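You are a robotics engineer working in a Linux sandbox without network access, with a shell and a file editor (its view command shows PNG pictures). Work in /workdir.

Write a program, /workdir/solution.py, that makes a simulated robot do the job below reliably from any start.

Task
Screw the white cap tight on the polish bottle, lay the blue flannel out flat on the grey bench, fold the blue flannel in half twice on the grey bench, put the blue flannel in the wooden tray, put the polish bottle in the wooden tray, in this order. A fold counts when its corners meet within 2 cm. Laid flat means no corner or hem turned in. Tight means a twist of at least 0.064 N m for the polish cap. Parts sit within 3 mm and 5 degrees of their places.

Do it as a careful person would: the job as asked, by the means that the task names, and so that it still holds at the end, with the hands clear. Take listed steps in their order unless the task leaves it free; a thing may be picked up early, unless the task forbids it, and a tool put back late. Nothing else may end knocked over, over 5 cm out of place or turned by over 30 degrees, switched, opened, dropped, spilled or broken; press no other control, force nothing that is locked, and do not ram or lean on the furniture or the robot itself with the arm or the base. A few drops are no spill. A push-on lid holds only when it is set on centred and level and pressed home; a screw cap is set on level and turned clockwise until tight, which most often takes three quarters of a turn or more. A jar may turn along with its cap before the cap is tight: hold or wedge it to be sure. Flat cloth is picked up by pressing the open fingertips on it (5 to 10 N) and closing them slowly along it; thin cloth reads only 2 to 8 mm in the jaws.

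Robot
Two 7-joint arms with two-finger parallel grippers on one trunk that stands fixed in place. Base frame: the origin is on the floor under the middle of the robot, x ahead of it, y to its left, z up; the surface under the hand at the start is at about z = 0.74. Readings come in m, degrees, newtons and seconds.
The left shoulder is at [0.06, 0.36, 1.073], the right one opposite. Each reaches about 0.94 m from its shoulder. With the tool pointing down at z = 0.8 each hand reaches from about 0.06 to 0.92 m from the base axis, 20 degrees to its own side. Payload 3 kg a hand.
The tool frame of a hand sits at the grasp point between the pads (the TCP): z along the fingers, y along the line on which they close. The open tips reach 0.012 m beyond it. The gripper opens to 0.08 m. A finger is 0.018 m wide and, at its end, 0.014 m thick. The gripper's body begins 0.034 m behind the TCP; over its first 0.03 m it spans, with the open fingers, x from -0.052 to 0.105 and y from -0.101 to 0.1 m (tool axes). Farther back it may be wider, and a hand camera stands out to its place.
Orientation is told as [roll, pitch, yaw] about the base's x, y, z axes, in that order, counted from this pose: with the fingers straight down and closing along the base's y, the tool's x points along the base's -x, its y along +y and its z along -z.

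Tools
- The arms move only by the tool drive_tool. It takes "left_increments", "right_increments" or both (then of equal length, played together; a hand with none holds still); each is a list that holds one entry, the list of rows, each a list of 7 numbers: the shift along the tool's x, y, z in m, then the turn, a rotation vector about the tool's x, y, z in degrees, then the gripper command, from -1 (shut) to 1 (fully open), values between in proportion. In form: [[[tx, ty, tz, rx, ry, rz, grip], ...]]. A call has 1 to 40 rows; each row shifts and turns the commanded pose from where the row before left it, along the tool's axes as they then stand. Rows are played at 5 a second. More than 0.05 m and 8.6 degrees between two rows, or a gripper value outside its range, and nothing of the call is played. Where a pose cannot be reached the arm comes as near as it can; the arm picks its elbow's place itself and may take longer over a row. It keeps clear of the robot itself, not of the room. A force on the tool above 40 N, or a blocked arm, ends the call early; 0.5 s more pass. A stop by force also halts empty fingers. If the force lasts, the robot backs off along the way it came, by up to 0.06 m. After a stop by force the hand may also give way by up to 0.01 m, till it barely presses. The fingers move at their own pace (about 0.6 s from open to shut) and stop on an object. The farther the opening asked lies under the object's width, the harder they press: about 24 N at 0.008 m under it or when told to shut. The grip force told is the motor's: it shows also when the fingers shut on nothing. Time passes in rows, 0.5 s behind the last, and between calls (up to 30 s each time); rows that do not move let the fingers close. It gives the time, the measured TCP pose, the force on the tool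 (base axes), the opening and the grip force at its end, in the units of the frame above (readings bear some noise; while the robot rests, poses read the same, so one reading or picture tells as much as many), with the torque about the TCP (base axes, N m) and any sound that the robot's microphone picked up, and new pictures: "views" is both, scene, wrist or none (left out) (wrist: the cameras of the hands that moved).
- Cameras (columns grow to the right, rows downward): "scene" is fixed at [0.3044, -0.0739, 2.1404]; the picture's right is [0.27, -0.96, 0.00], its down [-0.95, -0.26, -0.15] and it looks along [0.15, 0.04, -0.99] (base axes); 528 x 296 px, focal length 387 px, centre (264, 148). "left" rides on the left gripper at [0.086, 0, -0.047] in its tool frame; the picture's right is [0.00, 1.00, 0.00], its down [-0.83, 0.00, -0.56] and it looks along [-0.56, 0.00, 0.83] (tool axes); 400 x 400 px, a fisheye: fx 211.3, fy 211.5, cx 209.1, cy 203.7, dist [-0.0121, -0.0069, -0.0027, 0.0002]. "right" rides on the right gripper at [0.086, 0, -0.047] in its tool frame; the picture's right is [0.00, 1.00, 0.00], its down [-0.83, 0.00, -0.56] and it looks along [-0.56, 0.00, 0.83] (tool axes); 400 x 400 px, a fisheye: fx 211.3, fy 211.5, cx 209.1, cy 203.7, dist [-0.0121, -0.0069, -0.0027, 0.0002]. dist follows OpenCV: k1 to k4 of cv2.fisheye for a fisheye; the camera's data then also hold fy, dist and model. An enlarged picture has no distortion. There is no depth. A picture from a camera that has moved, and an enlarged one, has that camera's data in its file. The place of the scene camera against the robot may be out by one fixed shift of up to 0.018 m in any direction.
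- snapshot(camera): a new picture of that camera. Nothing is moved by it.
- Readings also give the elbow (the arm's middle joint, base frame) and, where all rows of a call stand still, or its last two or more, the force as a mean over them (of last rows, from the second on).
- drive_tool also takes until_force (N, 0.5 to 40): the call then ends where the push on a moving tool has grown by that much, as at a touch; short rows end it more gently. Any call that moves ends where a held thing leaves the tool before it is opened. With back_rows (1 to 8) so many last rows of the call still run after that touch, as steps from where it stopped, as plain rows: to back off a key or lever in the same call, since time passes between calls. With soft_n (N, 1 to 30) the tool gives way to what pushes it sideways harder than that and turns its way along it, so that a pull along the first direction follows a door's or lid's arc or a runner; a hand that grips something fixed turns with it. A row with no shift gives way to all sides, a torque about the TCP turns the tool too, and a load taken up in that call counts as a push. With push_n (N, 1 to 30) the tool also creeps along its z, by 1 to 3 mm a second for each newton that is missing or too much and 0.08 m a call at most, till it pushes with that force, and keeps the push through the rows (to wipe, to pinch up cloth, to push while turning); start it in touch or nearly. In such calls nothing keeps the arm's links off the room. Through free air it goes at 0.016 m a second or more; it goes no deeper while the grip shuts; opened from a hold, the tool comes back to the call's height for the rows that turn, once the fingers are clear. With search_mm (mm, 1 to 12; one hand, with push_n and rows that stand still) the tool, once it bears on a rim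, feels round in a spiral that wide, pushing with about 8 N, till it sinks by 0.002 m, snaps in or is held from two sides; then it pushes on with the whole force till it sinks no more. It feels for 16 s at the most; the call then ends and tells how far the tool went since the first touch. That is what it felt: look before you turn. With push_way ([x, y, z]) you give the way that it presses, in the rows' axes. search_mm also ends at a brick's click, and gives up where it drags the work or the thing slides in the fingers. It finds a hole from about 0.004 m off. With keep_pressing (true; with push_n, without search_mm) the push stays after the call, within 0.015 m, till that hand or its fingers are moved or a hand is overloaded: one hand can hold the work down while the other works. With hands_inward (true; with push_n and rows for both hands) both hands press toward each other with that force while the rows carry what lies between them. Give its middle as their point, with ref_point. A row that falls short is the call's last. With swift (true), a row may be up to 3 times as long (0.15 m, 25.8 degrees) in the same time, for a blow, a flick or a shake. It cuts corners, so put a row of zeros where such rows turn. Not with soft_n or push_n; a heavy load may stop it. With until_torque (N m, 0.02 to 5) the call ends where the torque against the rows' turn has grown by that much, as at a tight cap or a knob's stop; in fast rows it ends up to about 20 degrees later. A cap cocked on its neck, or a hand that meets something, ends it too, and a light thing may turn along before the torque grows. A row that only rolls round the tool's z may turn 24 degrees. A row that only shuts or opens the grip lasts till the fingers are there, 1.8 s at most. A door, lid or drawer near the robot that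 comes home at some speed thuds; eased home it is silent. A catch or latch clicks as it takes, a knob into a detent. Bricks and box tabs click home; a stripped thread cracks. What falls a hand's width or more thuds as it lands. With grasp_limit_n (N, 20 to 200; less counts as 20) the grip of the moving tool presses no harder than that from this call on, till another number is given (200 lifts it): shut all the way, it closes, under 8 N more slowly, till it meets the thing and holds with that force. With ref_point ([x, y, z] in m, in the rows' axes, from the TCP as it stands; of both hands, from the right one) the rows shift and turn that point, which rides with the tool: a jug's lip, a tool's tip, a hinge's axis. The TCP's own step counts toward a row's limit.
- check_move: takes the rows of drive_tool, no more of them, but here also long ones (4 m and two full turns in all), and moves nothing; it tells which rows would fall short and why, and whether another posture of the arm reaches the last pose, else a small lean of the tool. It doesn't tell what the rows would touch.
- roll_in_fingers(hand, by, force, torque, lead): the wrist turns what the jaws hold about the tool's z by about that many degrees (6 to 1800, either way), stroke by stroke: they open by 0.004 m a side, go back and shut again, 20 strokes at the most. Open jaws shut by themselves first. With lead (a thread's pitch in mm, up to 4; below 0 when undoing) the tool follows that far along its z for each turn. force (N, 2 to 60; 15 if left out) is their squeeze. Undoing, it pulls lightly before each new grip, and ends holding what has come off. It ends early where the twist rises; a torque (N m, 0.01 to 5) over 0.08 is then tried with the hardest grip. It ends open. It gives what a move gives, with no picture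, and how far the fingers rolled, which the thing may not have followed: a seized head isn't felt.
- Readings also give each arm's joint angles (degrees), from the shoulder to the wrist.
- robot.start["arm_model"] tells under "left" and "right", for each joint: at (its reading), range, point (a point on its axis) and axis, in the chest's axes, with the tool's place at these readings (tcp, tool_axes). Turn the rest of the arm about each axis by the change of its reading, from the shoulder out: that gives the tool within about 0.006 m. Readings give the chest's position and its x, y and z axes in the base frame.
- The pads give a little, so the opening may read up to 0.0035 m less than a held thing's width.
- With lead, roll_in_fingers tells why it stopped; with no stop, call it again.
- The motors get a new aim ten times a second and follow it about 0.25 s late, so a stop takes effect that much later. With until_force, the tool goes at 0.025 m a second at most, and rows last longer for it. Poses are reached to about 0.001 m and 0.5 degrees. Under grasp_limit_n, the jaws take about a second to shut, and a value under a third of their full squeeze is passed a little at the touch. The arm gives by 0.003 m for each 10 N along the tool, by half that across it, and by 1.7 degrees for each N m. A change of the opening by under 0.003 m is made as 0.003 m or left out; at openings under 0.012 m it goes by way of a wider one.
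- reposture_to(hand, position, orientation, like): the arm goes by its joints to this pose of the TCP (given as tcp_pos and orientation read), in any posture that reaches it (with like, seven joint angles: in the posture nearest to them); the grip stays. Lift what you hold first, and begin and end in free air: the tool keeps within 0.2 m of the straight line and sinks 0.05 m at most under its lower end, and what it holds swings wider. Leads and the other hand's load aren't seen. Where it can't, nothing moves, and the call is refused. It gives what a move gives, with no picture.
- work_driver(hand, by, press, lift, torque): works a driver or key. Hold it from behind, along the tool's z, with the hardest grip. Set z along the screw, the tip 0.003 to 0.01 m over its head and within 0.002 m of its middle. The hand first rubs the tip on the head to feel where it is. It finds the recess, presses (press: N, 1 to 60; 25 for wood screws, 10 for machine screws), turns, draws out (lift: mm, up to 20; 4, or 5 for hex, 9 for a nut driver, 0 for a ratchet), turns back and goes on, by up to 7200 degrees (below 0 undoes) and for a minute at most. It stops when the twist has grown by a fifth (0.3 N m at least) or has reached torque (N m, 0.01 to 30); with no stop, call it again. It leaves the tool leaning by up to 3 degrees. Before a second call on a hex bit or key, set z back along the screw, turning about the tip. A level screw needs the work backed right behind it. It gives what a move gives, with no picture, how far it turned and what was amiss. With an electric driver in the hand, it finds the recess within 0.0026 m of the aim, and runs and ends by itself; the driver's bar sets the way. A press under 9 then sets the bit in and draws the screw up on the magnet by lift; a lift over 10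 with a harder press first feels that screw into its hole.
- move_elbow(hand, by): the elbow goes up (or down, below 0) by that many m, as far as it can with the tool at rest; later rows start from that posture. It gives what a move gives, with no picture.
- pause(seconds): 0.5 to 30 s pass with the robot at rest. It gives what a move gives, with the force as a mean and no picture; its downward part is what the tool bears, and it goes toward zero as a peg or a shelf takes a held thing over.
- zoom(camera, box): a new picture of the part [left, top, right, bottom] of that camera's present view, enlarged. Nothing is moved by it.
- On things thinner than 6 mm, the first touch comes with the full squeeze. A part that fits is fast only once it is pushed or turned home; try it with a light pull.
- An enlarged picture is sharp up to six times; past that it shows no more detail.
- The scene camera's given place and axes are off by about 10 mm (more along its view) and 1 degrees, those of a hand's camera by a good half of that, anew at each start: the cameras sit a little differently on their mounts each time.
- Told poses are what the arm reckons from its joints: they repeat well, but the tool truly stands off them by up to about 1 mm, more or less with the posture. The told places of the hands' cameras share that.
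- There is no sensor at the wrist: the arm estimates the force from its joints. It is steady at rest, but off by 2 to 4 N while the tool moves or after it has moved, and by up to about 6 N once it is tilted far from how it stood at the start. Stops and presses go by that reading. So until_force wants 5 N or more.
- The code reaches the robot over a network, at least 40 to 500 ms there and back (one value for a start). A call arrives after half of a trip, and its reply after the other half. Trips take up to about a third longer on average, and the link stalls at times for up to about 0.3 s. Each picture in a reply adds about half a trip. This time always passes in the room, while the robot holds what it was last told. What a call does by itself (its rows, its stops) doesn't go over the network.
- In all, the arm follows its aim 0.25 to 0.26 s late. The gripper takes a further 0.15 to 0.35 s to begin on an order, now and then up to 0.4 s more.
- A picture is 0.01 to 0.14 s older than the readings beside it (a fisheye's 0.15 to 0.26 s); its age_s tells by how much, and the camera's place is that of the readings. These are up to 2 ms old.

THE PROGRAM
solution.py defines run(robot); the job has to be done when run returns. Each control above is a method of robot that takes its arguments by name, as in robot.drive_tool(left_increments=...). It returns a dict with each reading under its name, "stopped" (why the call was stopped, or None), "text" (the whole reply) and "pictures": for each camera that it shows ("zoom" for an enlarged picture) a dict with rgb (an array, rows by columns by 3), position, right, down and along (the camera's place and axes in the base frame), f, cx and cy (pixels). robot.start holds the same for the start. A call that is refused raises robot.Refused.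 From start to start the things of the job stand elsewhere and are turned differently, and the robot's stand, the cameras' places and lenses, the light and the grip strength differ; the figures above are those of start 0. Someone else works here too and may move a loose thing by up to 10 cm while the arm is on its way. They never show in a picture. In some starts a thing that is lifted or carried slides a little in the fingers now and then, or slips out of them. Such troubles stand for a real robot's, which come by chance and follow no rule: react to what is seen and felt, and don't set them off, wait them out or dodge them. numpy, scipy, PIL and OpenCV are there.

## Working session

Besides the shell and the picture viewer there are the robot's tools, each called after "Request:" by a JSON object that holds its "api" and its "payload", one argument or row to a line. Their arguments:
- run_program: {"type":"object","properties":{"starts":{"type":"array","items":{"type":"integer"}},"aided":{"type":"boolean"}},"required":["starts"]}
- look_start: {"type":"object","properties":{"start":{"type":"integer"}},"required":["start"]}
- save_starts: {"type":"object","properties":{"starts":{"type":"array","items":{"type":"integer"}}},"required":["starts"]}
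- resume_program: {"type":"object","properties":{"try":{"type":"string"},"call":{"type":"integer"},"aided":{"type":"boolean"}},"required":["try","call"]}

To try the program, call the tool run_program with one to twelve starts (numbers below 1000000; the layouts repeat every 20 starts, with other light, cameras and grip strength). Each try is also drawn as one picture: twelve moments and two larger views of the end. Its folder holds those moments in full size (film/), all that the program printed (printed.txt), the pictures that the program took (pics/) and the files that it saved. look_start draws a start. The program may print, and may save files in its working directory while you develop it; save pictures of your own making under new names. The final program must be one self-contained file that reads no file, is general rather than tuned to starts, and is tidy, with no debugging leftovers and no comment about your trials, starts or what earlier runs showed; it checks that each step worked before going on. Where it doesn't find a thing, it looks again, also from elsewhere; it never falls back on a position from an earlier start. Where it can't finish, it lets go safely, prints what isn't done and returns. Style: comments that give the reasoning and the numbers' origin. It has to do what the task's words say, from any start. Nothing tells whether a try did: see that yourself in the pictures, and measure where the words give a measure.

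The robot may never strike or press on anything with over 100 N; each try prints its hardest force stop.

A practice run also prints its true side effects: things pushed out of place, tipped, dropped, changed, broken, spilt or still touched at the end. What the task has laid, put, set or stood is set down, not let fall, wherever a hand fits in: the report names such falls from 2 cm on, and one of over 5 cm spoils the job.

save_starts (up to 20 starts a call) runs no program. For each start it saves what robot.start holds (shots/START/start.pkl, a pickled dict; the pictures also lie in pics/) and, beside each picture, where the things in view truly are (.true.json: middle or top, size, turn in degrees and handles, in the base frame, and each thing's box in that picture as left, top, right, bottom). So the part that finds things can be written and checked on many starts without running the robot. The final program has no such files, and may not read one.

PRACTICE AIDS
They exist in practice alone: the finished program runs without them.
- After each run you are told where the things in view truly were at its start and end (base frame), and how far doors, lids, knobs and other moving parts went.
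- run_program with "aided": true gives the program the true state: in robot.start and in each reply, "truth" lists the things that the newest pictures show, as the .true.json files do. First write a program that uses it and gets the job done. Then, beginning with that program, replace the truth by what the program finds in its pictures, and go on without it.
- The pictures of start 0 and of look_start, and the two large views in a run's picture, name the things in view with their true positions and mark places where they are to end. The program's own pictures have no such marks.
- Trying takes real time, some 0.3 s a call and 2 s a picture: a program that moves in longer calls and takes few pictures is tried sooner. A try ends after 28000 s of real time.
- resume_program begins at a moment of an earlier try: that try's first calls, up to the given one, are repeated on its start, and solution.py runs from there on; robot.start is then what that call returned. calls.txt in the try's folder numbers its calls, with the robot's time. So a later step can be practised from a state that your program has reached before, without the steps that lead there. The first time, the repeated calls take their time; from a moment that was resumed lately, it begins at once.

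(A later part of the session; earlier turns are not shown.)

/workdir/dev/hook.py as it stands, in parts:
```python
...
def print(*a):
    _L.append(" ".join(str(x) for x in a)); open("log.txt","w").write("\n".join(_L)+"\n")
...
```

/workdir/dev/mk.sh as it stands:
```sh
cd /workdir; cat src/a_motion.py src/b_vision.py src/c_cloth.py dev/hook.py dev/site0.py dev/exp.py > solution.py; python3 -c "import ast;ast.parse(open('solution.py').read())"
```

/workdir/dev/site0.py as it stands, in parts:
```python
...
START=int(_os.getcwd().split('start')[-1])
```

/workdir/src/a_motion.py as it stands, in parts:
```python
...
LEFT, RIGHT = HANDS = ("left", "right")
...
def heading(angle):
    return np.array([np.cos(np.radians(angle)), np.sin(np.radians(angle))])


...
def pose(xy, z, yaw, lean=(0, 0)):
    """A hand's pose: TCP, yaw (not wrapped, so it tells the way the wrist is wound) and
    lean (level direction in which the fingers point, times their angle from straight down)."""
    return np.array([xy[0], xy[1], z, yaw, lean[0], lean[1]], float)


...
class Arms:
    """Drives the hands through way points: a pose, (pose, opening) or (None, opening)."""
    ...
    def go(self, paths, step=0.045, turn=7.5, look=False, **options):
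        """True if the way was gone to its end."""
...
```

```bash
cd /workdir && cat src/c_cloth.py dev/hook.py dev/site0.py dev/exp.py
```

```text
# ---------------------------------------------------------------- looking

PARK = {LEFT: (0.38, 0.33), RIGHT: (0.40, -0.55)}
SURVEY = 1.115          # TCP height from which a hand's camera takes in the whole flannel
HOVER = 0.86            # TCP height for a last look at a corner; the heap is up to 0.08 high


class Eyes:
    def __init__(self, arms):
        self.arms = arms
        self.error = {h: np.zeros(4) for h in HANDS}
        self.white = {}

    def corrected(self, hand, picture):
        return remounted(picture, tool_axes(self.arms.pose[hand]), self.error[hand])

    def picture(self, hand):
        """The picture that came with the last move, or a new one."""
        reply = self.arms.reply
        if hand not in reply.get("pictures", {}):
            reply = self.arms.robot.snapshot(camera=hand)
        return self.corrected(hand, reply["pictures"][hand])

    def enlarged(self, hand, picture, middle, radius, z=BENCH):
        ring = [[*(np.asarray(middle)[:2] + radius * heading(a)), z] for a in range(0, 360, 30)]
        pixels = project(picture, ring)
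        size = int(np.clip(np.ptp(pixels, axis=0).max(), 66, 300))
        left, top = np.clip((pixels.min(0) + pixels.max(0) - size) / 2, 0, 400 - size).astype(int).tolist()
        reply = self.arms.robot.zoom(camera=hand, box=[left, top, left + size, top + size])
        return self.corrected(hand, reply["pictures"]["zoom"])

    def calibrate(self):
        """Finds each camera's true place and the bench's colour in it. Returns the last pictures."""
        taken = {h: [] for h in HANDS}
        for x, y, z in [(0.42, 0.30, 1.12), (0.50, 0.20, 1.08), (0.56, 0.24, 1.12), (0.46, 0.26, 1.0)]:
            self.arms.must({h: [(pose((x, SIDE[h] * y - 0.06), z, 0), 0.08)] for h in HANDS}, look=True)
            found = {}
            for hand in HANDS:
                taken[hand].append(self.arms.reply["pictures"][hand])
                found[hand] = mount_error(taken[hand], self.arms.pose[hand])
            if len(taken[LEFT]) >= 2 and all(e is not None for e in found.values()):
                break
        self.error.update({h: e for h, e in found.items() if e is not None})
        pictures = {h: self.picture(h) for h in HANDS}
        for hand in HANDS:
            plan = Plan([pictures[hand]], (0.65, -0.15), (0.2, 0.35), grain=0.003)
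            tint = plan.tint(0)[plan.seen]
            white = np.median(tint, 0)
            for width in (0.25, 0.15, 0.08):
                white = np.median(tint[np.abs(tint - white).max(1) < width], 0)
            self.white[hand] = white
        return pictures

    def survey(self, hand, middle, radius):
        """Takes the hand's camera over a place. Returns its picture."""
        arms = self.arms
        yaw = arms.pose[hand][3]
        while not yaw_fits(hand, middle, yaw, 30):
            yaw -= np.sign(yaw - bearing(outward(hand, middle))) * 10
        # the camera sees 20 degrees behind itself, 0.14 m from this height, and rides 0.086 m behind the TCP
        goal = pose(middle + heading(yaw) * (0.086 - max(0.06, radius - 0.13)), SURVEY, yaw)
        while not in_reach(hand, goal):
            goal = moved(goal, -0.01 * outward(hand, goal))
        arms.must({hand: [moved(arms.pose[hand], z=max(CLEAR, arms.pose[hand][2])), goal]}, look=True)
        return self.picture(hand)


# ---------------------------------------------------------------- the flannel

SHORT, LONG = 0.316, 0.387      # the flannel's sides
INSET = 0.031                   # from a corner's tip to the middle of a pinch: both fingertips lie on the cloth
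SPAN = 0.034                    # opening for that pinch
HELD = 0.0015                   # two plies read 0.002 or more, empty jaws 0.001 or less


class Hold:
    """A pinched corner: `twist` is the hand's yaw less the bearing of the corner's bisector."""

    def __init__(self, twist, span):
        self.twist, self.span = twist, span


class Flannel:
    def __init__(self, arms, eyes, site):
        self.arms, self.eyes, self.site = arms, eyes, site
        self.middle, self.radius = site.flannel, 0.2

    def park(self, hand):
        here = self.arms.pose[hand]
        yaw = here[3] if yaw_fits(hand, PARK[hand], here[3], 25) else 0
        if np.linalg.norm(here[:2] - PARK[hand]) > 0.02:
            self.arms.must({hand: [moved(here, z=max(here[2], CLEAR + 0.05)), pose(PARK[hand], 1.0, yaw)]})

    def look(self):
        """The flannel's outline, seen by the right hand from above."""
        self.park(LEFT)
        for _ in range(4):
            picture = self.eyes.survey(RIGHT, self.middle, self.radius)
            white = self.eyes.white[RIGHT]
            rough = flannel_outline(Plan([picture], self.middle, 0.4, grain=0.002), white)
            if rough is None:
                raise Failed("the flannel is not to be seen")
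            middle, radius = cv2.minEnclosingCircle(rough.astype("f4"))
            whole = open_view(picture, np.c_[middle + (rough - middle) * 1.06, np.full(len(rough), BENCH)]).all()
            self.middle, self.radius = np.array(middle), radius + 0.02
            if whole:
                break
        sharp = self.eyes.enlarged(RIGHT, picture, self.middle, self.radius)
        self.plan = Plan([picture, sharp], self.middle, self.radius + 0.02)
        outline = flannel_outline(self.plan, white)
        keep('look', self.plan.rgb.astype('u1'), self.plan.origin, outline)  # DEV
        return outline

    def corner_near(self, hand, tip, within=0.025):
        """The corner near `tip` in the hand's present picture."""
        plan = Plan([self.eyes.picture(hand)], tip, 0.075)
        outline = flannel_outline(plan, self.eyes.white[hand])
        near = [] if outline is None else [c for c in corners_of(outline) if np.linalg.norm(c.tip - tip) < within]
        keep('near', plan.rgb.astype('u1'), plan.origin, outline)  # DEV
        return min(near, key=lambda c: c.flaw + np.linalg.norm(c.tip - tip) / 0.01, default=None)

    def press(self, hand, q, lowest=BENCH + TIPS - 0.004):
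        """Sets the fingertips down on what lies under pose q."""
        arms = self.arms
        start = max(q[2], lowest + 0.014)
        arms.must({hand: [moved(q, z=start + 0.02), moved(q, z=start)]})
        arms.go({hand: [moved(q, z=lowest)]}, step=0.002, until_force=5)

    def stroke(self, hand, by, opening, push):
        """Opens or shuts the jaws slowly while the tips press on the cloth and the hand moves `by`."""
        here, before = self.arms.pose[hand], self.arms.opening[hand]
        count = max(4, int(abs(opening - before) / 0.004))
        path = [(moved(here, by * k / count), before + (opening - before) * k / count) for k in range(count + 1)]
        return self.arms.go({hand: [None] + path}, push_n=push)

    def pinch(self, hand, tip, way, twist, inset=INSET, span=SPAN):
        """Pinches up the cloth at a corner. The hand moves inward by half the opening as it
        shuts, so that the rest of the cloth stays where it is. True if the jaws hold it."""
        arms = self.arms
        q = pose(tip + inset * way, 0.76, twist + bearing(way))
        q[3] = arms.pose[hand][3] + wrap(q[3] - arms.pose[hand][3])
        arms.must({hand: [(moved(q, z=0.82), span)]})
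        self.press(hand, q)
        self.stroke(hand, way * span / 2, 0.0, 7)
        arms.must({hand: [moved(arms.pose[hand], up=0.025)]})
        return arms.width[hand] > HELD

    def take(self, hand, corner, twists):
        """Tries to pinch a corner with each hand yaw in turn, looking closely before each try."""
        for twist in twists:
            yaw = min((bearing(corner.way) + twist + k for k in (-360, 0, 360)),
                      key=lambda y: abs(SIDE[hand] * (y - bearing(outward(hand, corner.tip))) + 45))
            above = pose(corner.tip + INSET * corner.way, HOVER, yaw)
            here = self.arms.pose[hand]
            self.arms.must({hand: [(moved(here, z=max(here[2], HOVER)), SPAN),
                                   moved(above, z=max(HOVER, min(here[2], 0.95))), above]}, look=True)
            corner = self.corner_near(hand, corner.tip)
            if corner is None:
                return None
            print('take', hand, twist, _r(corner.tip), _r(corner.way), corner.flaw); cloth()  # DEV
            if self.pinch(hand, corner.tip, corner.way, twist):
                return Hold(twist, SPAN)
        return None

    def unpinch(self, hand, way, span):
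        """Sets a pinch down and undoes it: the opening fingertips spread the cloth out again."""
        arms = self.arms
        here = arms.pose[hand]
        arms.go({hand: [moved(here, z=BENCH + TIPS - 0.004)]}, step=0.002, until_force=5)
        self.stroke(hand, -way * (span / 2 + 0.004), span, 5)
        arms.must({hand: [moved(arms.pose[hand], up=0.04)]})

    def choose_pair(self, outline):
        """Two corners with one hem between them, for the left and the right hand."""
        corners = [c for c in corners_of(outline) if c.flaw < 3.5]
        best = None
        for a in corners:
            for b in corners:
                hem = (a.index - b.index) % len(outline) * 0.001
                askew = abs(wrap(bearing(b.tip - a.tip) + 90))
                if not (0.16 < hem < 0.45 and askew < 105 and np.linalg.norm(a.tip - b.tip) > 0.15):
                    continue
                cost = a.flaw + b.flaw + askew / 90 + max(0, 0.27 - hem, hem - LONG) / 0.04
                if best is None or cost < best[0]:
                    best = cost, a, b
        return best and best[1:]

    def bring_near(self, corner):
        """The right hand drags a corner to where the left one reaches it."""
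        site = self.site
        hold = self.take(RIGHT, corner, (90, 0))
        if hold:
            here = self.arms.pose[RIGHT]
            goal = np.array([site.front + 0.09, site.left - 0.04])
            goal = here[:2] + unit(goal - here[:2]) * min(np.linalg.norm(goal - here[:2]),
                                                          np.linalg.norm(here[:2] - SHOULDER[LEFT][:2]) - 0.72)
            self.arms.must({RIGHT: [pose(goal, 0.775, here[3]), pose(goal, 0.764, here[3])]}, step=0.03)
            self.unpinch(RIGHT, heading(here[3] - hold.twist), hold.span)

    def hang_and_lay(self, a, b):
        arms, site = self.arms, self.site
        holds = {RIGHT: self.take(RIGHT, b, (0, -90))}
        if not holds[RIGHT]:
            return
        line = unit(b.tip - a.tip)
        aside = unit(line + [0, -1.5])
        here = arms.pose[RIGHT]
        arms.must({RIGHT: [moved(here, z=0.80, lean=-28 * aside)]})
        holds[LEFT] = self.take(LEFT, a, (-90, 0) if holds[RIGHT].twist == 0 else (0, -90))
        if not holds[LEFT]:
            arms.must({RIGHT: [moved(here, z=0.764)]})
            self.unpinch(RIGHT, heading(here[3] - holds[RIGHT].twist), SPAN)
            return
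        # Up and round until the hands stand side by side, leaning apart so that the arms keep clear.
        start = {h: arms.pose[h] for h in HANDS}
        middle, gap = (start[LEFT] + start[RIGHT])[:2] / 2, (start[LEFT] - start[RIGHT])[:2]
        yaw = {h: -135 * SIDE[h] + holds[h].twist for h in HANDS}
        hang = np.array([max(site.front - 0.02, 0.27), site.left - SHORT / 2])
        paths = {h: [] for h in HANDS}
        for share, z, lean in [(0, 0.82, 15), (0.15, 0.95, 22), (0.55, 1.08, 22), (1, 1.13, 10)]:
            across = heading(bearing(gap) + min(1, 1.6 * share) * wrap(90 - bearing(gap)))
            apart = np.linalg.norm(gap) + share * max(0, 0.23 - np.linalg.norm(gap))
            for h in HANDS:
                paths[h].append(pose(middle + share * (hang - middle) + SIDE[h] * across * apart / 2, z,
                                     start[h][3] + share * (yaw[h] - start[h][3]),
                                     -SIDE[h] * unit(across + [0, 1.5]) * (lean if share or h == LEFT else 28)))
        arms.must(paths, step=0.035)
        arms.go({RIGHT: [moved(arms.pose[RIGHT], (0, arms.pose[LEFT][1] - 0.37 - arms.pose[RIGHT][1]))]},
                step=0.004, until_force=7)
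        apart = arms.pose[LEFT][1] - arms.pose[RIGHT][1] - 0.004
        depth = LONG if apart < 0.295 else SHORT
        print('apart', apart, arms.width)  # DEV
        y = {LEFT: site.left - 0.035, RIGHT: site.left - 0.035 - apart}
        end = site.front + 0.02 + depth - 0.035
        while reaching(LEFT, pose((end + 0.015, y[LEFT]), 0.755, 0), 17) is None:
            end -= 0.005
        x = hang[0]
        way = [(x, BENCH + depth - 0.03), (x, BENCH + depth - 0.14), (x + 0.08, BENCH + depth - 0.21),
               (end - 0.04, 0.78), (end, 0.768)]
        paths = {h: [pose((x, y[h]), z, yaw[h]) for x, z in way] for h in HANDS}
        lean = reaching(LEFT, pose((end + 0.015, y[LEFT]), 0.755, 0), 17)[4:]
        paths[LEFT][-2:] = [moved(q, lean=lean) for q in paths[LEFT][-2:]]
        arms.must(paths, step=0.03)
        for hand in HANDS:
            self.unpinch(hand, heading(-135 * SIDE[hand]), holds[hand].span)
        self.middle, self.radius = np.array([end - depth / 2 + 0.03, (y[LEFT] + y[RIGHT]) / 2]), 0.27

    def flat(self, outline):
        """The four corners if the flannel lies flat: near left, near right, far right, far left."""
        box = cv2.boxPoints(cv2.minAreaRect(outline.astype("f4"))).astype(float)
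        box = box[np.argsort([(bearing(p - box.mean(0)) - 90) % 360 for p in box])]
        corners = [min(corners_of(outline), key=lambda c: np.linalg.norm(c.tip - p)) for p in box]
        print('flat?', round(area(outline) / (SHORT * LONG), 3), [(round(float(np.linalg.norm(c.tip - p)), 3), round(float(c.flaw), 1)) for c, p in zip(corners, box)])  # DEV
        if area(outline) > 0.96 * SHORT * LONG and all(np.linalg.norm(c.tip - p) < 0.015 for c, p in zip(corners, box)):
            return corners

    def spread(self, tries=8):
        for _ in range(tries):
            outline = self.look()
            cloth('look')  # DEV
            corners = self.flat(outline)
            if corners:
                return corners
            pair = self.choose_pair(outline)
            if pair is None:
                raise Failed("no corners")
            a, b = pair
            if not in_reach(LEFT, pose(a.tip + (INSET + SPAN / 2) * a.way, 0.752, 0)):
                self.bring_near(a)
            else:
                self.hang_and_lay(a, b)
        raise Failed("the flannel is not laid flat")


import time as _time, pickle as _pickle, os as _os, sys as _sys
_L=[]; _D=[]; TRUTH={}
def print(*a):
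    _L.append(" ".join(str(x) for x in a)); open("log.txt","w").write("\n".join(_L)+"\n")
def _r(v,n=3): return np.round(np.asarray(v,float),n).tolist()
def _see(r):
    for t in r.get('truth') or []: TRUTH[t['name']]=t
def cloth(tag=''):
    f=TRUTH.get('blue flannel')
    if not f: return None
    C=np.array(f['own_corners'])
    print('S',tag,C.tolist(),f['lies_open'],f['top_z'],'sides',[round(float(np.linalg.norm(C[i]-C[(i+1)%4])),3) for i in range(4)]); return C
def keep(tag,*things):
    _D.append((tag,things,dict(TRUTH))); _pickle.dump(_D,open('keep.pkl','wb'))
class Spy:
    def __init__(s,robot): s.r=robot; s.start=robot.start; s.Refused=robot.Refused; s.n=0; s.t=robot.start.get('time_s',0); _see(robot.start)
    def __getattr__(s,name):
        def call(**kw):
            t0=_time.time(); r=getattr(s.r,name)(**kw); s.n+=1; _see(r)
            f=_sys._getframe(1)
            while f.f_code.co_name in('go','must','can'): f=f.f_back
            tag='%d %s:%s'%(s.n,f.f_code.co_name,f.f_lineno)
            ex=' | '.join(l for l in r['text'].split('\n') if not l.startswith(('left_','right_','chest','time_s','left joints','right joints','stopped','stops so far')))
            if name=='check_move': print(tag,'check',ex[:200])
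            elif 'time_s' in r and 'left_tcp_pos' in r:
                hs=[h for h in HANDS if h+'_increments' in kw or kw.get('hand')==h] or HANDS
                print(tag,'t%.0f+%.1f(%.0f)'%(r['time_s'],r['time_s']-s.t,_time.time()-t0),*['%s%s%s w%.1f F%s'%(h[0],_r(r[h+'_tcp_pos']),np.round(r[h+'_orientation']).astype(int).tolist(),1000*r[h+'_width'],np.round(r[h+'_contact_force']).astype(int).tolist()) for h in hs],(r['stopped'] or '')[:110],ex[:220]); s.t=r['time_s']
            return r
        return call
class Site0:
    def __init__(s):
        b=TRUTH['grey bench']['top']; t=TRUTH['care tray']; s.front=b[0]-.435; s.right=b[1]-.71
        a=np.radians(t['yaw']+90); s.left=t['top'][1]-0.1175*np.cos(a)-0.16*abs(np.sin(a))-0.02
        s.flannel=np.array(TRUTH['blue flannel']['centre'][:2])
def begin(robot):
    robot=Spy(robot); arms=Arms(robot); eyes=Eyes(arms); eyes.calibrate(); print('cal',{h:_r(1000*e,1) for h,e in eyes.error.items()},eyes.white)
    site=Site0(); return arms,eyes,site,Flannel(arms,eyes,site)
START=int(_os.getcwd().split('start')[-1])
def fold_exp(F,corners,v):
    arms=F.arms
    N={LEFT:corners[0],RIGHT:corners[1]}; T={LEFT:corners[3],RIGHT:corners[2]}
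    u=unit(corners[3].tip+corners[2].tip-corners[0].tip-corners[1].tip); w=np.array([-u[1],u[0]])
    H={}
    H[RIGHT]=F.take(RIGHT,N[RIGHT],(90,0))
    if not H[RIGHT]: return
    H[LEFT]=F.take(LEFT,N[LEFT],(0,-90) if H[RIGHT].twist else (-90,0))
    if not H[LEFT]: return
    C=cloth('pinched')
    P={h:arms.pose[h].copy() for h in HANDS}
    zend,short,pitch,wipe=[(0.785,0.0,0,0),(0.80,0.0,0,0),(0.775,0.0,0,0.05),(0.79,0.01,30,0),(0.785,0.0,0,0.05),(0.79,0.0,45,0)][v]
    Q={}
    for h in HANDS:
        off=P[h][:2]-N[h].tip; Q[h]=T[h].tip-(off@u+short)*u+(off@w)*w
    path=[(0.25,0.86),(0.5,0.895),(0.75,0.86),(0.93,zend+0.02),(1,zend)]
    def E(h,xy,z,s=1): 
        q=pose(xy,z,P[h][3],-u*pitch*s*(h==RIGHT)); return reaching(h,q,30) if h==LEFT else q
    arms.must({h:[E(h,P[h][:2]+s*(Q[h]-P[h][:2]),z,s) for s,z in path] for h in HANDS},step=0.025,look=True); cloth('held')
    arms.must({h:[(None,0.04)]*3 for h in HANDS},look=True); cloth('opened')
    if wipe: arms.go({h:[E(h,Q[h]+0.005*u,0.768),E(h,Q[h]+wipe*u,0.768)] for h in HANDS},step=0.015)
    arms.must({h:[moved(arms.pose[h],0.01*u,z=0.88)] for h in HANDS})
    F.middle=F.middle+0.09*u; F.radius=0.21; F.look(); C=cloth('fold1')
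def run(robot):
    arms,eyes,site,F=begin(robot)
    try:
        corners=F.spread(3)
        fold_exp(F,corners,(START//20)%6)
    except Failed as e: print('FAILED',e)
```

```bash
cd /workdir && for s in 5 34 48 75; do echo "== $s"; cut -c1-330 runs/020_start$s/log.txt; done
```

```text
== 5
1 calibrate:363 t2+2.2(5) l[0.42, 0.24, 1.12][0, 0, 0] w79.9 F[1, -2, -1] r[0.419, -0.36, 1.12][0, 0, 0] w79.9 F[1, 0, -1]  
2 calibrate:363 t4+1.6(4) l[0.5, 0.139, 1.08][0, 0, 0] w79.9 F[1, -1, -1] r[0.501, -0.261, 1.08][0, 0, 0] w79.9 F[0, 1, -1]  
3 calibrate:363 t5+1.3(3) l[0.56, 0.181, 1.119][0, 0, 0] w79.9 F[0, 0, 0] r[0.56, -0.3, 1.12][0, 0, 0] w79.9 F[0, 1, -2]  
cal {'left': [4.3, -2.1, -2.8, -3.7], 'right': [-7.8, -0.8, 6.1, 12.1]} {'left': array([-0.00743294,  0.0042367 ], dtype=float32), 'right': array([-0.00533295,  0.01181936], dtype=float32)}
4 park:419 t7+2.1(2) l[0.38, 0.33, 1.0][0, 0, 0] w79.9 F[2, 0, 0]  
5 survey:391 t9+1.4(2) r[0.522, -0.22, 1.115][0, 0, 0] w79.9 F[0, 0, -1]  
S look [[0.414, -0.228, 0.741], [0.495, -0.26, 0.741], [0.653, -0.213, 0.742], [0.443, -0.087, 0.741]] 0.26 0.819 sides [0.087, 0.165, 0.245, 0.144]
flat? 0.245 [(0.112, 2.1), (0.06, 6.5), (0.002, 4.9), (0.099, 2.4)]
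FAILED no corners
== 34
1 calibrate:363 t2+2.1(4) l[0.42, 0.241, 1.12][0, 0, 0] w79.9 F[1, 0, 1] r[0.42, -0.36, 1.12][0, 0, 0] w79.9 F[2, 1, 0]  
2 calibrate:363 t4+1.9(4) l[0.5, 0.14, 1.08][0, 0, 0] w79.9 F[1, -1, 1] r[0.501, -0.26, 1.08][0, 0, 0] w79.9 F[1, 0, 1]  
cal {'left': [3.7, -2.3, 4.5, -3.0], 'right': [-1.6, -0.4, 2.9, -2.8]} {'left': array([-0.01977968, -0.01922035], dtype=float32), 'right': array([-0.06876707, -0.008183  ], dtype=float32)}
3 park:419 t7+2.7(3) l[0.38, 0.33, 1.0][0, 0, 0] w79.9 F[1, -1, 1]  
4 survey:391 t8+1.6(3) r[0.554, -0.293, 1.115][0, 0, 0] w79.9 F[0, 1, -1]  
S look [[0.432, -0.298, 0.742], [0.521, -0.297, 0.741], [0.703, -0.276, 0.741], [0.468, -0.177, 0.741]] 0.3 0.815 sides [0.089, 0.183, 0.255, 0.126]
flat? 0.298 [(0.105, 2.1), (0.094, 3.8), (0.004, 0.4), (0.045, 4.7)]
6 take:482 t16+7.2(8) r[0.674, -0.259, 0.86][0, 0, 154] w34.3 F[-1, 0, 1]  
take right 0 [0.708, -0.279] [-0.903, 0.429] 0.4123671734190786
S  [[0.432, -0.298, 0.742], [0.521, -0.297, 0.741], [0.703, -0.276, 0.741], [0.468, -0.177, 0.741]] 0.3 0.815 sides [0.089, 0.183, 0.255, 0.126]
7 pinch:469 t17+1.4(2) r[0.68, -0.266, 0.82][0, 0, 154] w34.3 F[0, 0, 0]  
8 press:453 t18+1.2(2) r[0.679, -0.265, 0.762][0, 0, 155] w34.3 F[0, 0, 1]  
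9 press:454 t20+2.3(6) r[0.68, -0.266, 0.754][0, 0, 154] w34.3 F[0, 2, 2] stopped in row 7 (right hand): the force on the tool changed by as much as was asked; the commanded pose now l 
10 stroke:461 t23+2.8(10) r[0.666, -0.259, 0.754][0, 0, 154] w2.4 F[3, 1, 6]  
11 pinch:472 t24+1.2(5) r[0.665, -0.258, 0.775][0, 0, 154] w2.4 F[0, 0, 1]  
12 hang_and_lay:535 t26+1.6(6) r[0.665, -0.258, 0.8][-18, -22, 158] w2.4 F[1, 1, 0]  
13 take:482 t32+6.0(24) l[0.489, -0.195, 0.859][0, 0, -130] w33.6 F[2, -1, 1]  
take left -90 [0.469, -0.179] [0.775, -0.632] 0.8784103235160636
S  [[0.431, -0.298, 0.742], [0.521, -0.297, 0.741], [0.686, -0.267, 0.787], [0.468, -0.177, 0.741]] 0.28 0.816 sides [0.09, 0.174, 0.24, 0.127]
14 pinch:469 t33+1.3(5) l[0.493, -0.198, 0.82][0, 0, -129] w33.6 F[0, 1, 1]  
15 press:453 t34+1.2(5) l[0.494, -0.199, 0.762][0, 0, -129] w33.6 F[0, -2, 2]  
16 press:454 t37+2.4(9) l[0.493, -0.198, 0.754][0, 0, -129] w33.6 F[0, -2, 2] stopped in row 8 (left hand): the force on the tool changed by as much as was asked; the commanded pose now li 
17 stroke:461 t40+3.3(13) l[0.506, -0.209, 0.754][0, 0, -129] w2.4 F[-1, 1, 9]  
18 pinch:472 t41+1.1(5) l[0.506, -0.209, 0.775][0, 0, -129] w2.4 F[0, -1, 1]  
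19 hang_and_lay:554 t46+5.1(26) l[0.271, -0.151, 1.13][7, 7, 136] w2.4 F[1, -2, -1] r[0.27, -0.38, 1.129][-7, -7, 136] w2.4 F[2, 1, 0]  
20 hang_and_lay:555 t50+3.5(13) r[0.271, -0.425, 1.13][-7, -7, 136] w2.4 F[2, 4, -1] stopped in row 14 (right hand): the force on the tool changed by as much as was asked; the commanded pose now  
apart 0.26749999999999996 {'left': 0.0026, 'right': 0.0024}
21 hang_and_lay:570 t53+3.4(14) l[0.269, -0.142, 0.988][0, 0, 135] w2.6 F[-1, -5, 1] r[0.271, -0.41, 0.992][0, 0, 135] w2.4 F[0, 6, 0]  right hand out of reach, approached as far as the arm can: row 6 (row 6: joint 2, 4 at its end (1 is at the shoulder); short by 0.005 m and 0.0 degrees)
FAILED a pose was out of reach
== 48
1 calibrate:363 t2+2.0(4) l[0.42, 0.24, 1.12][0, 0, 0] w80.0 F[-1, 1, 0] r[0.42, -0.36, 1.12][0, 0, 0] w80.0 F[2, 1, 1]  
2 calibrate:363 t4+1.8(4) l[0.5, 0.141, 1.08][0, 0, 0] w80.0 F[0, 0, -1] r[0.5, -0.26, 1.08][0, 0, 0] w80.0 F[-1, 0, -2]  
cal {'left': [5.9, 4.2, -6.3, 3.6], 'right': [15.8, -12.7, -10.2, -98.8]} {'left': array([ 0.02280569, -0.03314972], dtype=float32), 'right': array([-0.01316237, -0.02737427], dtype=float32)}
3 park:419 t6+2.3(2) l[0.38, 0.33, 1.0][0, 0, 0] w80.0 F[-1, -2, 1]  
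4 survey:391 t8+2.1(4) r[0.487, -0.076, 1.114][0, 0, 0] w80.0 F[0, 2, 0]  
S look [[0.365, -0.058, 0.741], [0.463, -0.117, 0.745], [0.582, -0.109, 0.741], [0.419, 0.05, 0.759]] 0.26 0.809 sides [0.114, 0.119, 0.228, 0.122]
flat? 0.271 [(0.028, 0.8), (0.04, 1.5), (0.09, 10.2), (0.021, 3.9)]
6 take:482 t12+3.9(4) r[0.393, -0.155, 0.86][0, 0, 42] w34.4 F[0, 1, -1]  
take right 0 [0.39, -0.165] [0.338, 0.941] 8.448876664249049
S  [[0.365, -0.058, 0.741], [0.463, -0.117, 0.745], [0.582, -0.109, 0.741], [0.419, 0.05, 0.759]] 0.26 0.809 sides [0.114, 0.119, 0.228, 0.122]
7 pinch:469 t14+1.5(3) r[0.401, -0.136, 0.82][0, 0, 70] w34.4 F[1, 1, -2]  
8 press:453 t15+1.1(5) r[0.402, -0.135, 0.763][0, 0, 70] w34.4 F[-1, 1, -1]  
9 press:454 t16+1.4(7) r[0.401, -0.135, 0.758][0, 0, 70] w34.4 F[0, 0, 2] stopped in row 4 (right hand): the force on the tool changed by as much as was asked; the commanded pose now l 
10 stroke:461 t19+2.7(14) r[0.407, -0.12, 0.757][0, 0, 70] w2.6 F[0, -3, 8]  
11 pinch:472 t20+1.0(5) r[0.407, -0.12, 0.78][0, 0, 70] w2.2 F[1, 1, 0]  
12 hang_and_lay:535 t21+1.4(7) r[0.407, -0.12, 0.8][-5, -27, 71] w2.2 F[1, 0, -2]  
13 take:482 t26+4.5(20) l[0.561, -0.102, 0.859][0, 0, 36] w34.4 F[-1, 0, 0]  
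14 hang_and_lay:538 t27+1.5(8) r[0.407, -0.12, 0.772][-1, -6, 70] w2.2 F[0, -1, -2]  right hand out of reach, approached as far as the arm can: row 4 (row 4: the arm would meet the other arm; short by 0.008 m and 6.0 degrees)
FAILED a pose was out of reach
== 75
1 calibrate:363 t2+2.2(4) l[0.42, 0.24, 1.119][0, 0, 0] w80.0 F[-2, 1, 0] r[0.42, -0.36, 1.12][0, 0, 0] w80.0 F[1, 1, 1]  
2 calibrate:363 t4+1.8(4) l[0.5, 0.139, 1.08][0, 0, 0] w80.0 F[1, -1, -2] r[0.5, -0.261, 1.08][0, 0, 0] w80.0 F[0, 1, 1]  
cal {'left': [-0.8, 2.8, -10.8, 5.6], 'right': [17.5, -7.8, -13.7, -32.8]} {'left': array([-0.05500078,  0.03269911], dtype=float32), 'right': array([ 0.0137825 , -0.02788091], dtype=float32)}
3 park:419 t6+2.3(2) l[0.38, 0.331, 1.001][0, 0, 0] w80.0 F[1, -1, -1]  
4 survey:391 t8+1.5(3) r[0.497, -0.212, 1.115][0, 0, 0] w80.0 F[1, 2, 0]  
S look [[0.385, -0.225, 0.741], [0.477, -0.272, 0.741], [0.612, -0.255, 0.744], [0.468, -0.115, 0.741]] 0.29 0.807 sides [0.103, 0.136, 0.201, 0.138]
flat? 0.284 [(0.071, 1.9), (0.011, 1.8), (0.013, 1.0), (0.145, 4.3)]
6 take:482 t12+3.8(4) r[0.393, -0.25, 0.86][0, 0, -31] w34.2 F[0, 1, 1]  
take right 0 [0.369, -0.222] [0.954, -0.3] 6.322343714831716
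S  [[0.385, -0.225, 0.741], [0.477, -0.272, 0.741], [0.612, -0.255, 0.744], [0.468, -0.115, 0.741]] 0.29 0.807 sides [0.103, 0.136, 0.201, 0.138]
7 pinch:469 t13+1.4(2) r[0.399, -0.231, 0.82][0, 0, -18] w34.2 F[-1, 0, 1]  
8 press:453 t14+1.1(3) r[0.399, -0.231, 0.762][0, 0, -17] w34.2 F[-1, 0, 2]  
9 press:454 t16+1.9(7) r[0.4, -0.231, 0.755][0, 0, -18] w34.2 F[-1, 1, 1] stopped in row 6 (right hand): the force on the tool changed by as much as was asked; the commanded pose now l 
10 stroke:461 t19+2.7(11) r[0.415, -0.236, 0.755][0, 0, -18] w2.6 F[-2, 1, 8]  
11 pinch:472 t20+0.9(5) r[0.416, -0.236, 0.778][0, 0, -18] w2.6 F[1, 2, 0]  
12 hang_and_lay:535 t21+1.4(8) r[0.416, -0.236, 0.799][26, -8, -20] w2.6 F[-1, 1, 0]  
13 take:482 t26+5.5(22) l[0.588, -0.237, 0.86][0, 0, 40] w34.2 F[1, 0, -1]  
take left -90 [0.613, -0.255] [-0.612, 0.791] 1.207623855209207
S  [[0.399, -0.214, 0.775], [0.484, -0.275, 0.741], [0.613, -0.255, 0.744], [0.468, -0.115, 0.741]] 0.28 0.829 sides [0.11, 0.131, 0.202, 0.125]
14 pinch:469 t28+1.0(4) l[0.594, -0.231, 0.822][0, 0, 38] w34.2 F[0, 1, 0]  
15 press:453 t29+1.1(4) l[0.593, -0.23, 0.76][0, 0, 38] w34.2 F[0, 0, 0]  
16 press:454 t30+1.8(7) l[0.594, -0.23, 0.755][0, 0, 38] w34.2 F[1, -1, 1] stopped in row 6 (left hand): the force on the tool changed by as much as was asked; the commanded pose now li 
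17 stroke:461 t33+2.6(11) l[0.585, -0.218, 0.754][0, 0, 38] w0.0 F[3, -2, 6]  
18 pinch:472 t34+1.1(5) l[0.584, -0.216, 0.774][0, 0, 38] w0.0 F[2, 0, -2]  
19 take:482 t43+8.7(32) l[0.594, -0.231, 0.86][0, 0, 128] w34.0 F[0, 2, -1]  
20 take:482 t44+0.9(5) l[0.594, -0.23, 0.86][0, 0, 128] w34.0 F[0, 2, -1]  
take left 0 [0.609, -0.238] [-0.703, 0.711] 0.7988441908202237
S  [[0.399, -0.214, 0.775], [0.484, -0.275, 0.741], [0.609, -0.238, 0.741], [0.468, -0.115, 0.741]] 0.28 0.83 sides [0.11, 0.13, 0.187, 0.125]
21 pinch:469 t45+1.2(5) l[0.587, -0.215, 0.821][0, 0, 135] w34.0 F[1, 1, -2]  
22 press:453 t46+1.1(4) l[0.587, -0.216, 0.762][0, 0, 134] w34.0 F[0, 1, 0]  
23 press:454 t48+2.0(8) l[0.587, -0.216, 0.756][0, 0, 134] w34.0 F[0, 0, 0] stopped in row 7 (left hand): the force on the tool changed by as much as was asked; the commanded pose now li 
24 stroke:461 t51+3.1(14) l[0.575, -0.205, 0.755][0, 0, 135] w0.0 F[2, -3, 6]  
25 pinch:472 t52+0.9(4) l[0.575, -0.204, 0.776][0, 0, 135] w0.0 F[3, 0, -1]  
26 hang_and_lay:538 t54+1.8(9) r[0.416, -0.237, 0.764][0, 0, -18] w2.6 F[0, 0, 1]  
27 unpinch:496 t56+2.1(9) r[0.416, -0.237, 0.756][0, 0, -18] w2.6 F[0, 2, 3] stopped in row 7 (right hand): the force on the tool changed by as much as was asked; the commanded pose now l 
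28 stroke:461 t59+2.7(13) r[0.396, -0.23, 0.756][0, 0, -18] w34.3 F[2, 0, 5]  
29 unpinch:498 t60+1.6(5) r[0.397, -0.23, 0.795][0, 0, -18] w34.4 F[-1, 0, 1]  
30 park:419 t68+7.7(10) l[0.38, 0.33, 1.0][0, 0, 0] w0.0 F[0, -1, 0]  
31 survey:391 t71+3.3(6) r[0.506, -0.214, 1.114][0, 0, -18] w34.4 F[1, 1, 2]  
S look [[0.4, -0.211, 0.741], [0.482, -0.276, 0.741], [0.623, -0.215, 0.741], [0.468, -0.114, 0.741]] 0.31 0.795 sides [0.105, 0.154, 0.185, 0.118]
flat? 0.318 [(0.098, 2.0), (0.039, 5.5), (0.031, 0.7), (0.08, 1.5)]
33 take:482 t78+6.6(8) r[0.588, -0.199, 0.86][0, 0, 148] w34.4 F[1, 1, 1]  
take right 0 [0.636, -0.214] [-0.846, 0.533] 0.68626105617164
S  [[0.4, -0.211, 0.741], [0.482, -0.276, 0.741], [0.623, -0.215, 0.741], [0.468, -0.114, 0.741]] 0.31 0.795 sides [0.105, 0.154, 0.185, 0.118]
34 pinch:469 t79+1.1(2) r[0.61, -0.197, 0.82][0, 0, 148] w34.4 F[1, 1, 1]  
35 press:453 t80+1.1(2) r[0.61, -0.198, 0.762][0, 0, 147] w34.4 F[1, 1, 2]  
36 press:454 t82+2.1(6) r[0.61, -0.198, 0.754][0, 0, 148] w34.4 F[1, 0, 3] stopped in row 7 (right hand): the force on the tool changed by as much as was asked; the commanded pose now l 
37 stroke:461 t85+2.7(10) r[0.596, -0.189, 0.754][0, 0, 148] w2.9 F[1, 1, 5]  
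38 pinch:472 t86+0.9(4) r[0.595, -0.189, 0.777][0, 0, 148] w2.8 F[1, 1, 1]  
39 hang_and_lay:535 t88+2.0(8) r[0.595, -0.189, 0.8][-19, -21, 152] w2.3 F[-1, 1, 2]  
40 take:482 t94+5.8(24) l[0.46, -0.075, 0.951][0, 0, -161] w34.0 F[1, 3, -1]  left hand out of reach, approached as far as the arm can: row 24 (row 24: the arm would meet the other arm; short by 0.013 m and 5.0 degrees)
FAILED a pose was out of reach
```

```bash
cd /workdir && cat dev/keeps.py dev/mont.py; python3 dev/keeps.py 5 320 look,near '020*'
```

```text
import sys; sys.path.insert(0,'/workdir/dev')
import pickle,glob,cv2,numpy as np; from mont import mont
cols=int(sys.argv[1]); size=int(sys.argv[2]); tags=sys.argv[3].split(','); ims=[];L=[]
for pat in sys.argv[4:]:
  sl=slice(None)
  if '@' in pat: pat,s=pat.split('@'); sl=eval('np.s_['+s+']')
  for f in sorted(glob.glob('/workdir/runs/'+pat+'/keep.pkl')):
    for k,(tag,th,T) in [e for e in enumerate(pickle.load(open(f,'rb'))) if e[1][0] in tags][sl]:
        rgb,org,out=th[:3]; g=th[3] if len(th)>3 else 0.001; im=rgb[:,:,::-1].copy(); H,W=im.shape[:2]
        im=np.ascontiguousarray(im.transpose(1,0,2)[::-1,::-1]); sc=size/max(H,W); im=cv2.resize(im,None,fx=sc,fy=sc,interpolation=cv2.INTER_AREA if sc<1 else cv2.INTER_CUBIC)
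        px=lambda p:(int((H-(p[1]-org[1])/g)*sc),int((W-(p[0]-org[0])/g)*sc))
        if out is not None:
            for p in out[::8]: cv2.circle(im,px(p),0,(0,255,255),1)
        if 'blue flannel' in T:
            for i,p in enumerate(T['blue flannel']['own_corners']): cv2.circle(im,px(p),3,(0,0,255),1); cv2.putText(im,str(i),tuple(np.add(px(p),(-14+7*i,14))),0,0.33,(0,0,255))
        ims.append(im);L.append(f.split('/')[-2].replace('start','')+' %d %s'%(k,tag)+(' %.2f'%T['blue flannel']['lies_open'] if 'blue flannel' in T else ''))
mont(ims,'/workdir/dev/m.png',cols,1,L)
import sys, cv2, numpy as np, os
def mont(files,out,cols=3,scale=1.0,labels=None):
    ims=[cv2.imread(f) if isinstance(f,str) else f for f in files]
    ims=[cv2.resize(i,None,fx=scale,fy=scale,interpolation=cv2.INTER_AREA if scale<1 else cv2.INTER_CUBIC) for i in ims]
    H=max(i.shape[0] for i in ims);W=max(i.shape[1] for i in ims)
    rows=(len(ims)+cols-1)//cols
    o=np.zeros((rows*H,cols*W,3),np.uint8)
    for k,i in enumerate(ims):
        r,c=divmod(k,cols); o[r*H:r*H+i.shape[0],c*W:c*W+i.shape[1]]=i
        l=labels[k] if labels else (os.path.basename(files[k])[:-4] if isinstance(files[k],str) else str(k))
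        cv2.putText(o,l,(c*W+3,r*H+14),0,0.45,(0,255,255),1)
    cv2.imwrite(out,o)
if __name__=='__main__':
    mont(sys.argv[3:],'/workdir/dev/m.png',int(sys.argv[1]),float(sys.argv[2]))
```

View /workdir/dev/m.png

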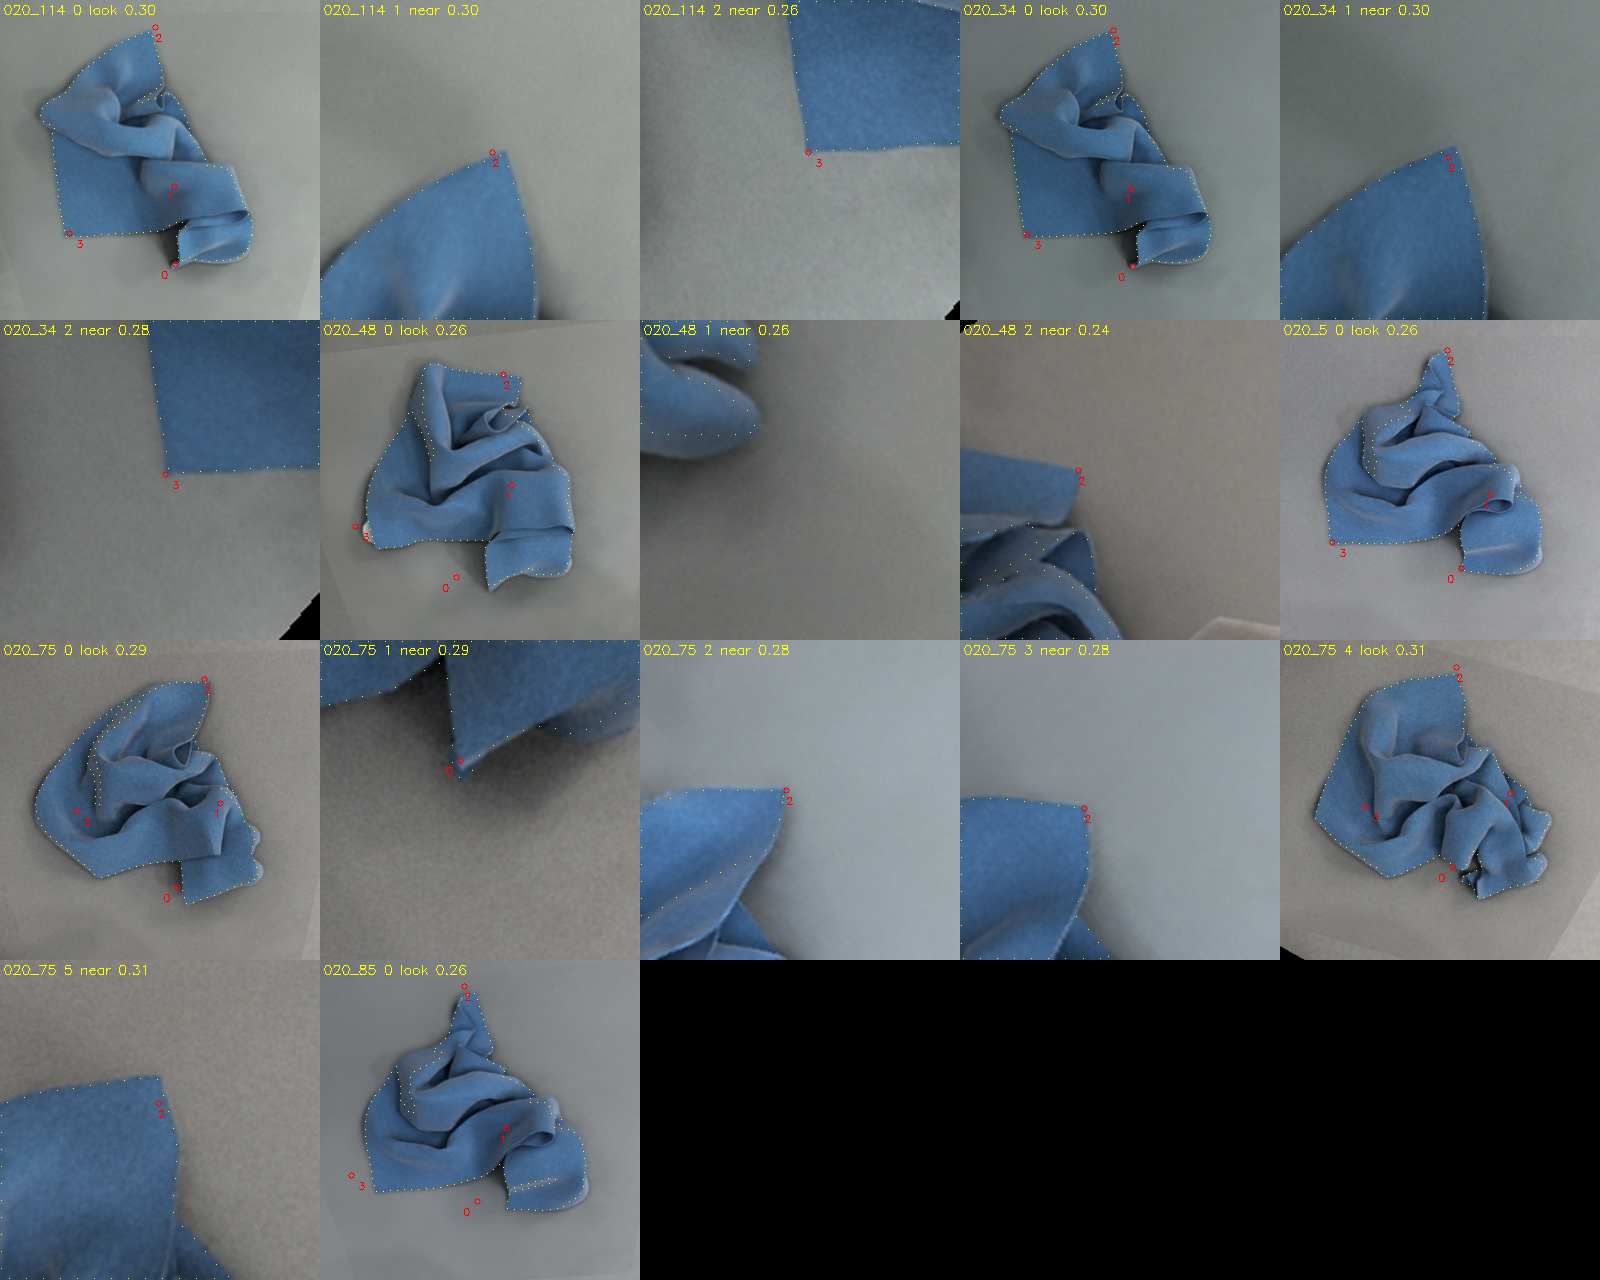

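```bash
cd /workdir && cp dev/exp.py dev/exp_fold_conv.py && cat > dev/exp.py <<'EOF'
import re
def run(robot):
    raw=robot; arms=Arms(robot); v=START//20
    mid=np.array([0.52,-0.25])
    betas=[[0,20],[45,70],[90,115]][v]
    for beta in betas:
      for lean in (0,10,18):
        u=heading(beta)
        R=pose(mid-u*0.08,0.90,beta,u*lean); L0=pose(mid+u*0.25+[-0.05,0.1],0.90,beta-180,-u*lean)
        arms.go({LEFT:[pose((0.45,0.2),0.95,beta-180)]}); arms.go({RIGHT:[R]}); arms.go({LEFT:[L0]})
        res=[]
        for d in (0.28,0.24,0.2,0.18,0.16,0.14,0.12):
            L=pose(R[:2]+u*d,0.90,beta-180,-u*lean)
            rows=arms.rows({LEFT:[L]},0.05,20)
            t=raw.check_move(left_increments=[rows[LEFT]])['text']
            res.append((d,'ok' if 'short' not in t else ('arm' if 'other arm' in t else 'reach')))
        print(beta,lean,res)
    if v==0:
        arms.go({LEFT:[pose((0.45,0.2),1.05,-90)]}); 
        for lean in (0,10,20,30):
            arms.go({RIGHT:[pose((0.40,-0.40),1.1,90,(-lean,0))]})
            for z in (1.13,1.0,0.9):
                res=[]
                for x in (0.32,0.30,0.28,0.26,0.24,0.22):
                    rows=arms.rows({RIGHT:[pose((x,-0.40),z,90,(-lean,0))]},0.05,20)
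                    t=raw.check_move(right_increments=[rows[RIGHT]])['text']; res.append((x,'short' not in t))
                print('near',lean,z,res)
EOF
sh dev/mk.sh
```

```text
(no output)
```

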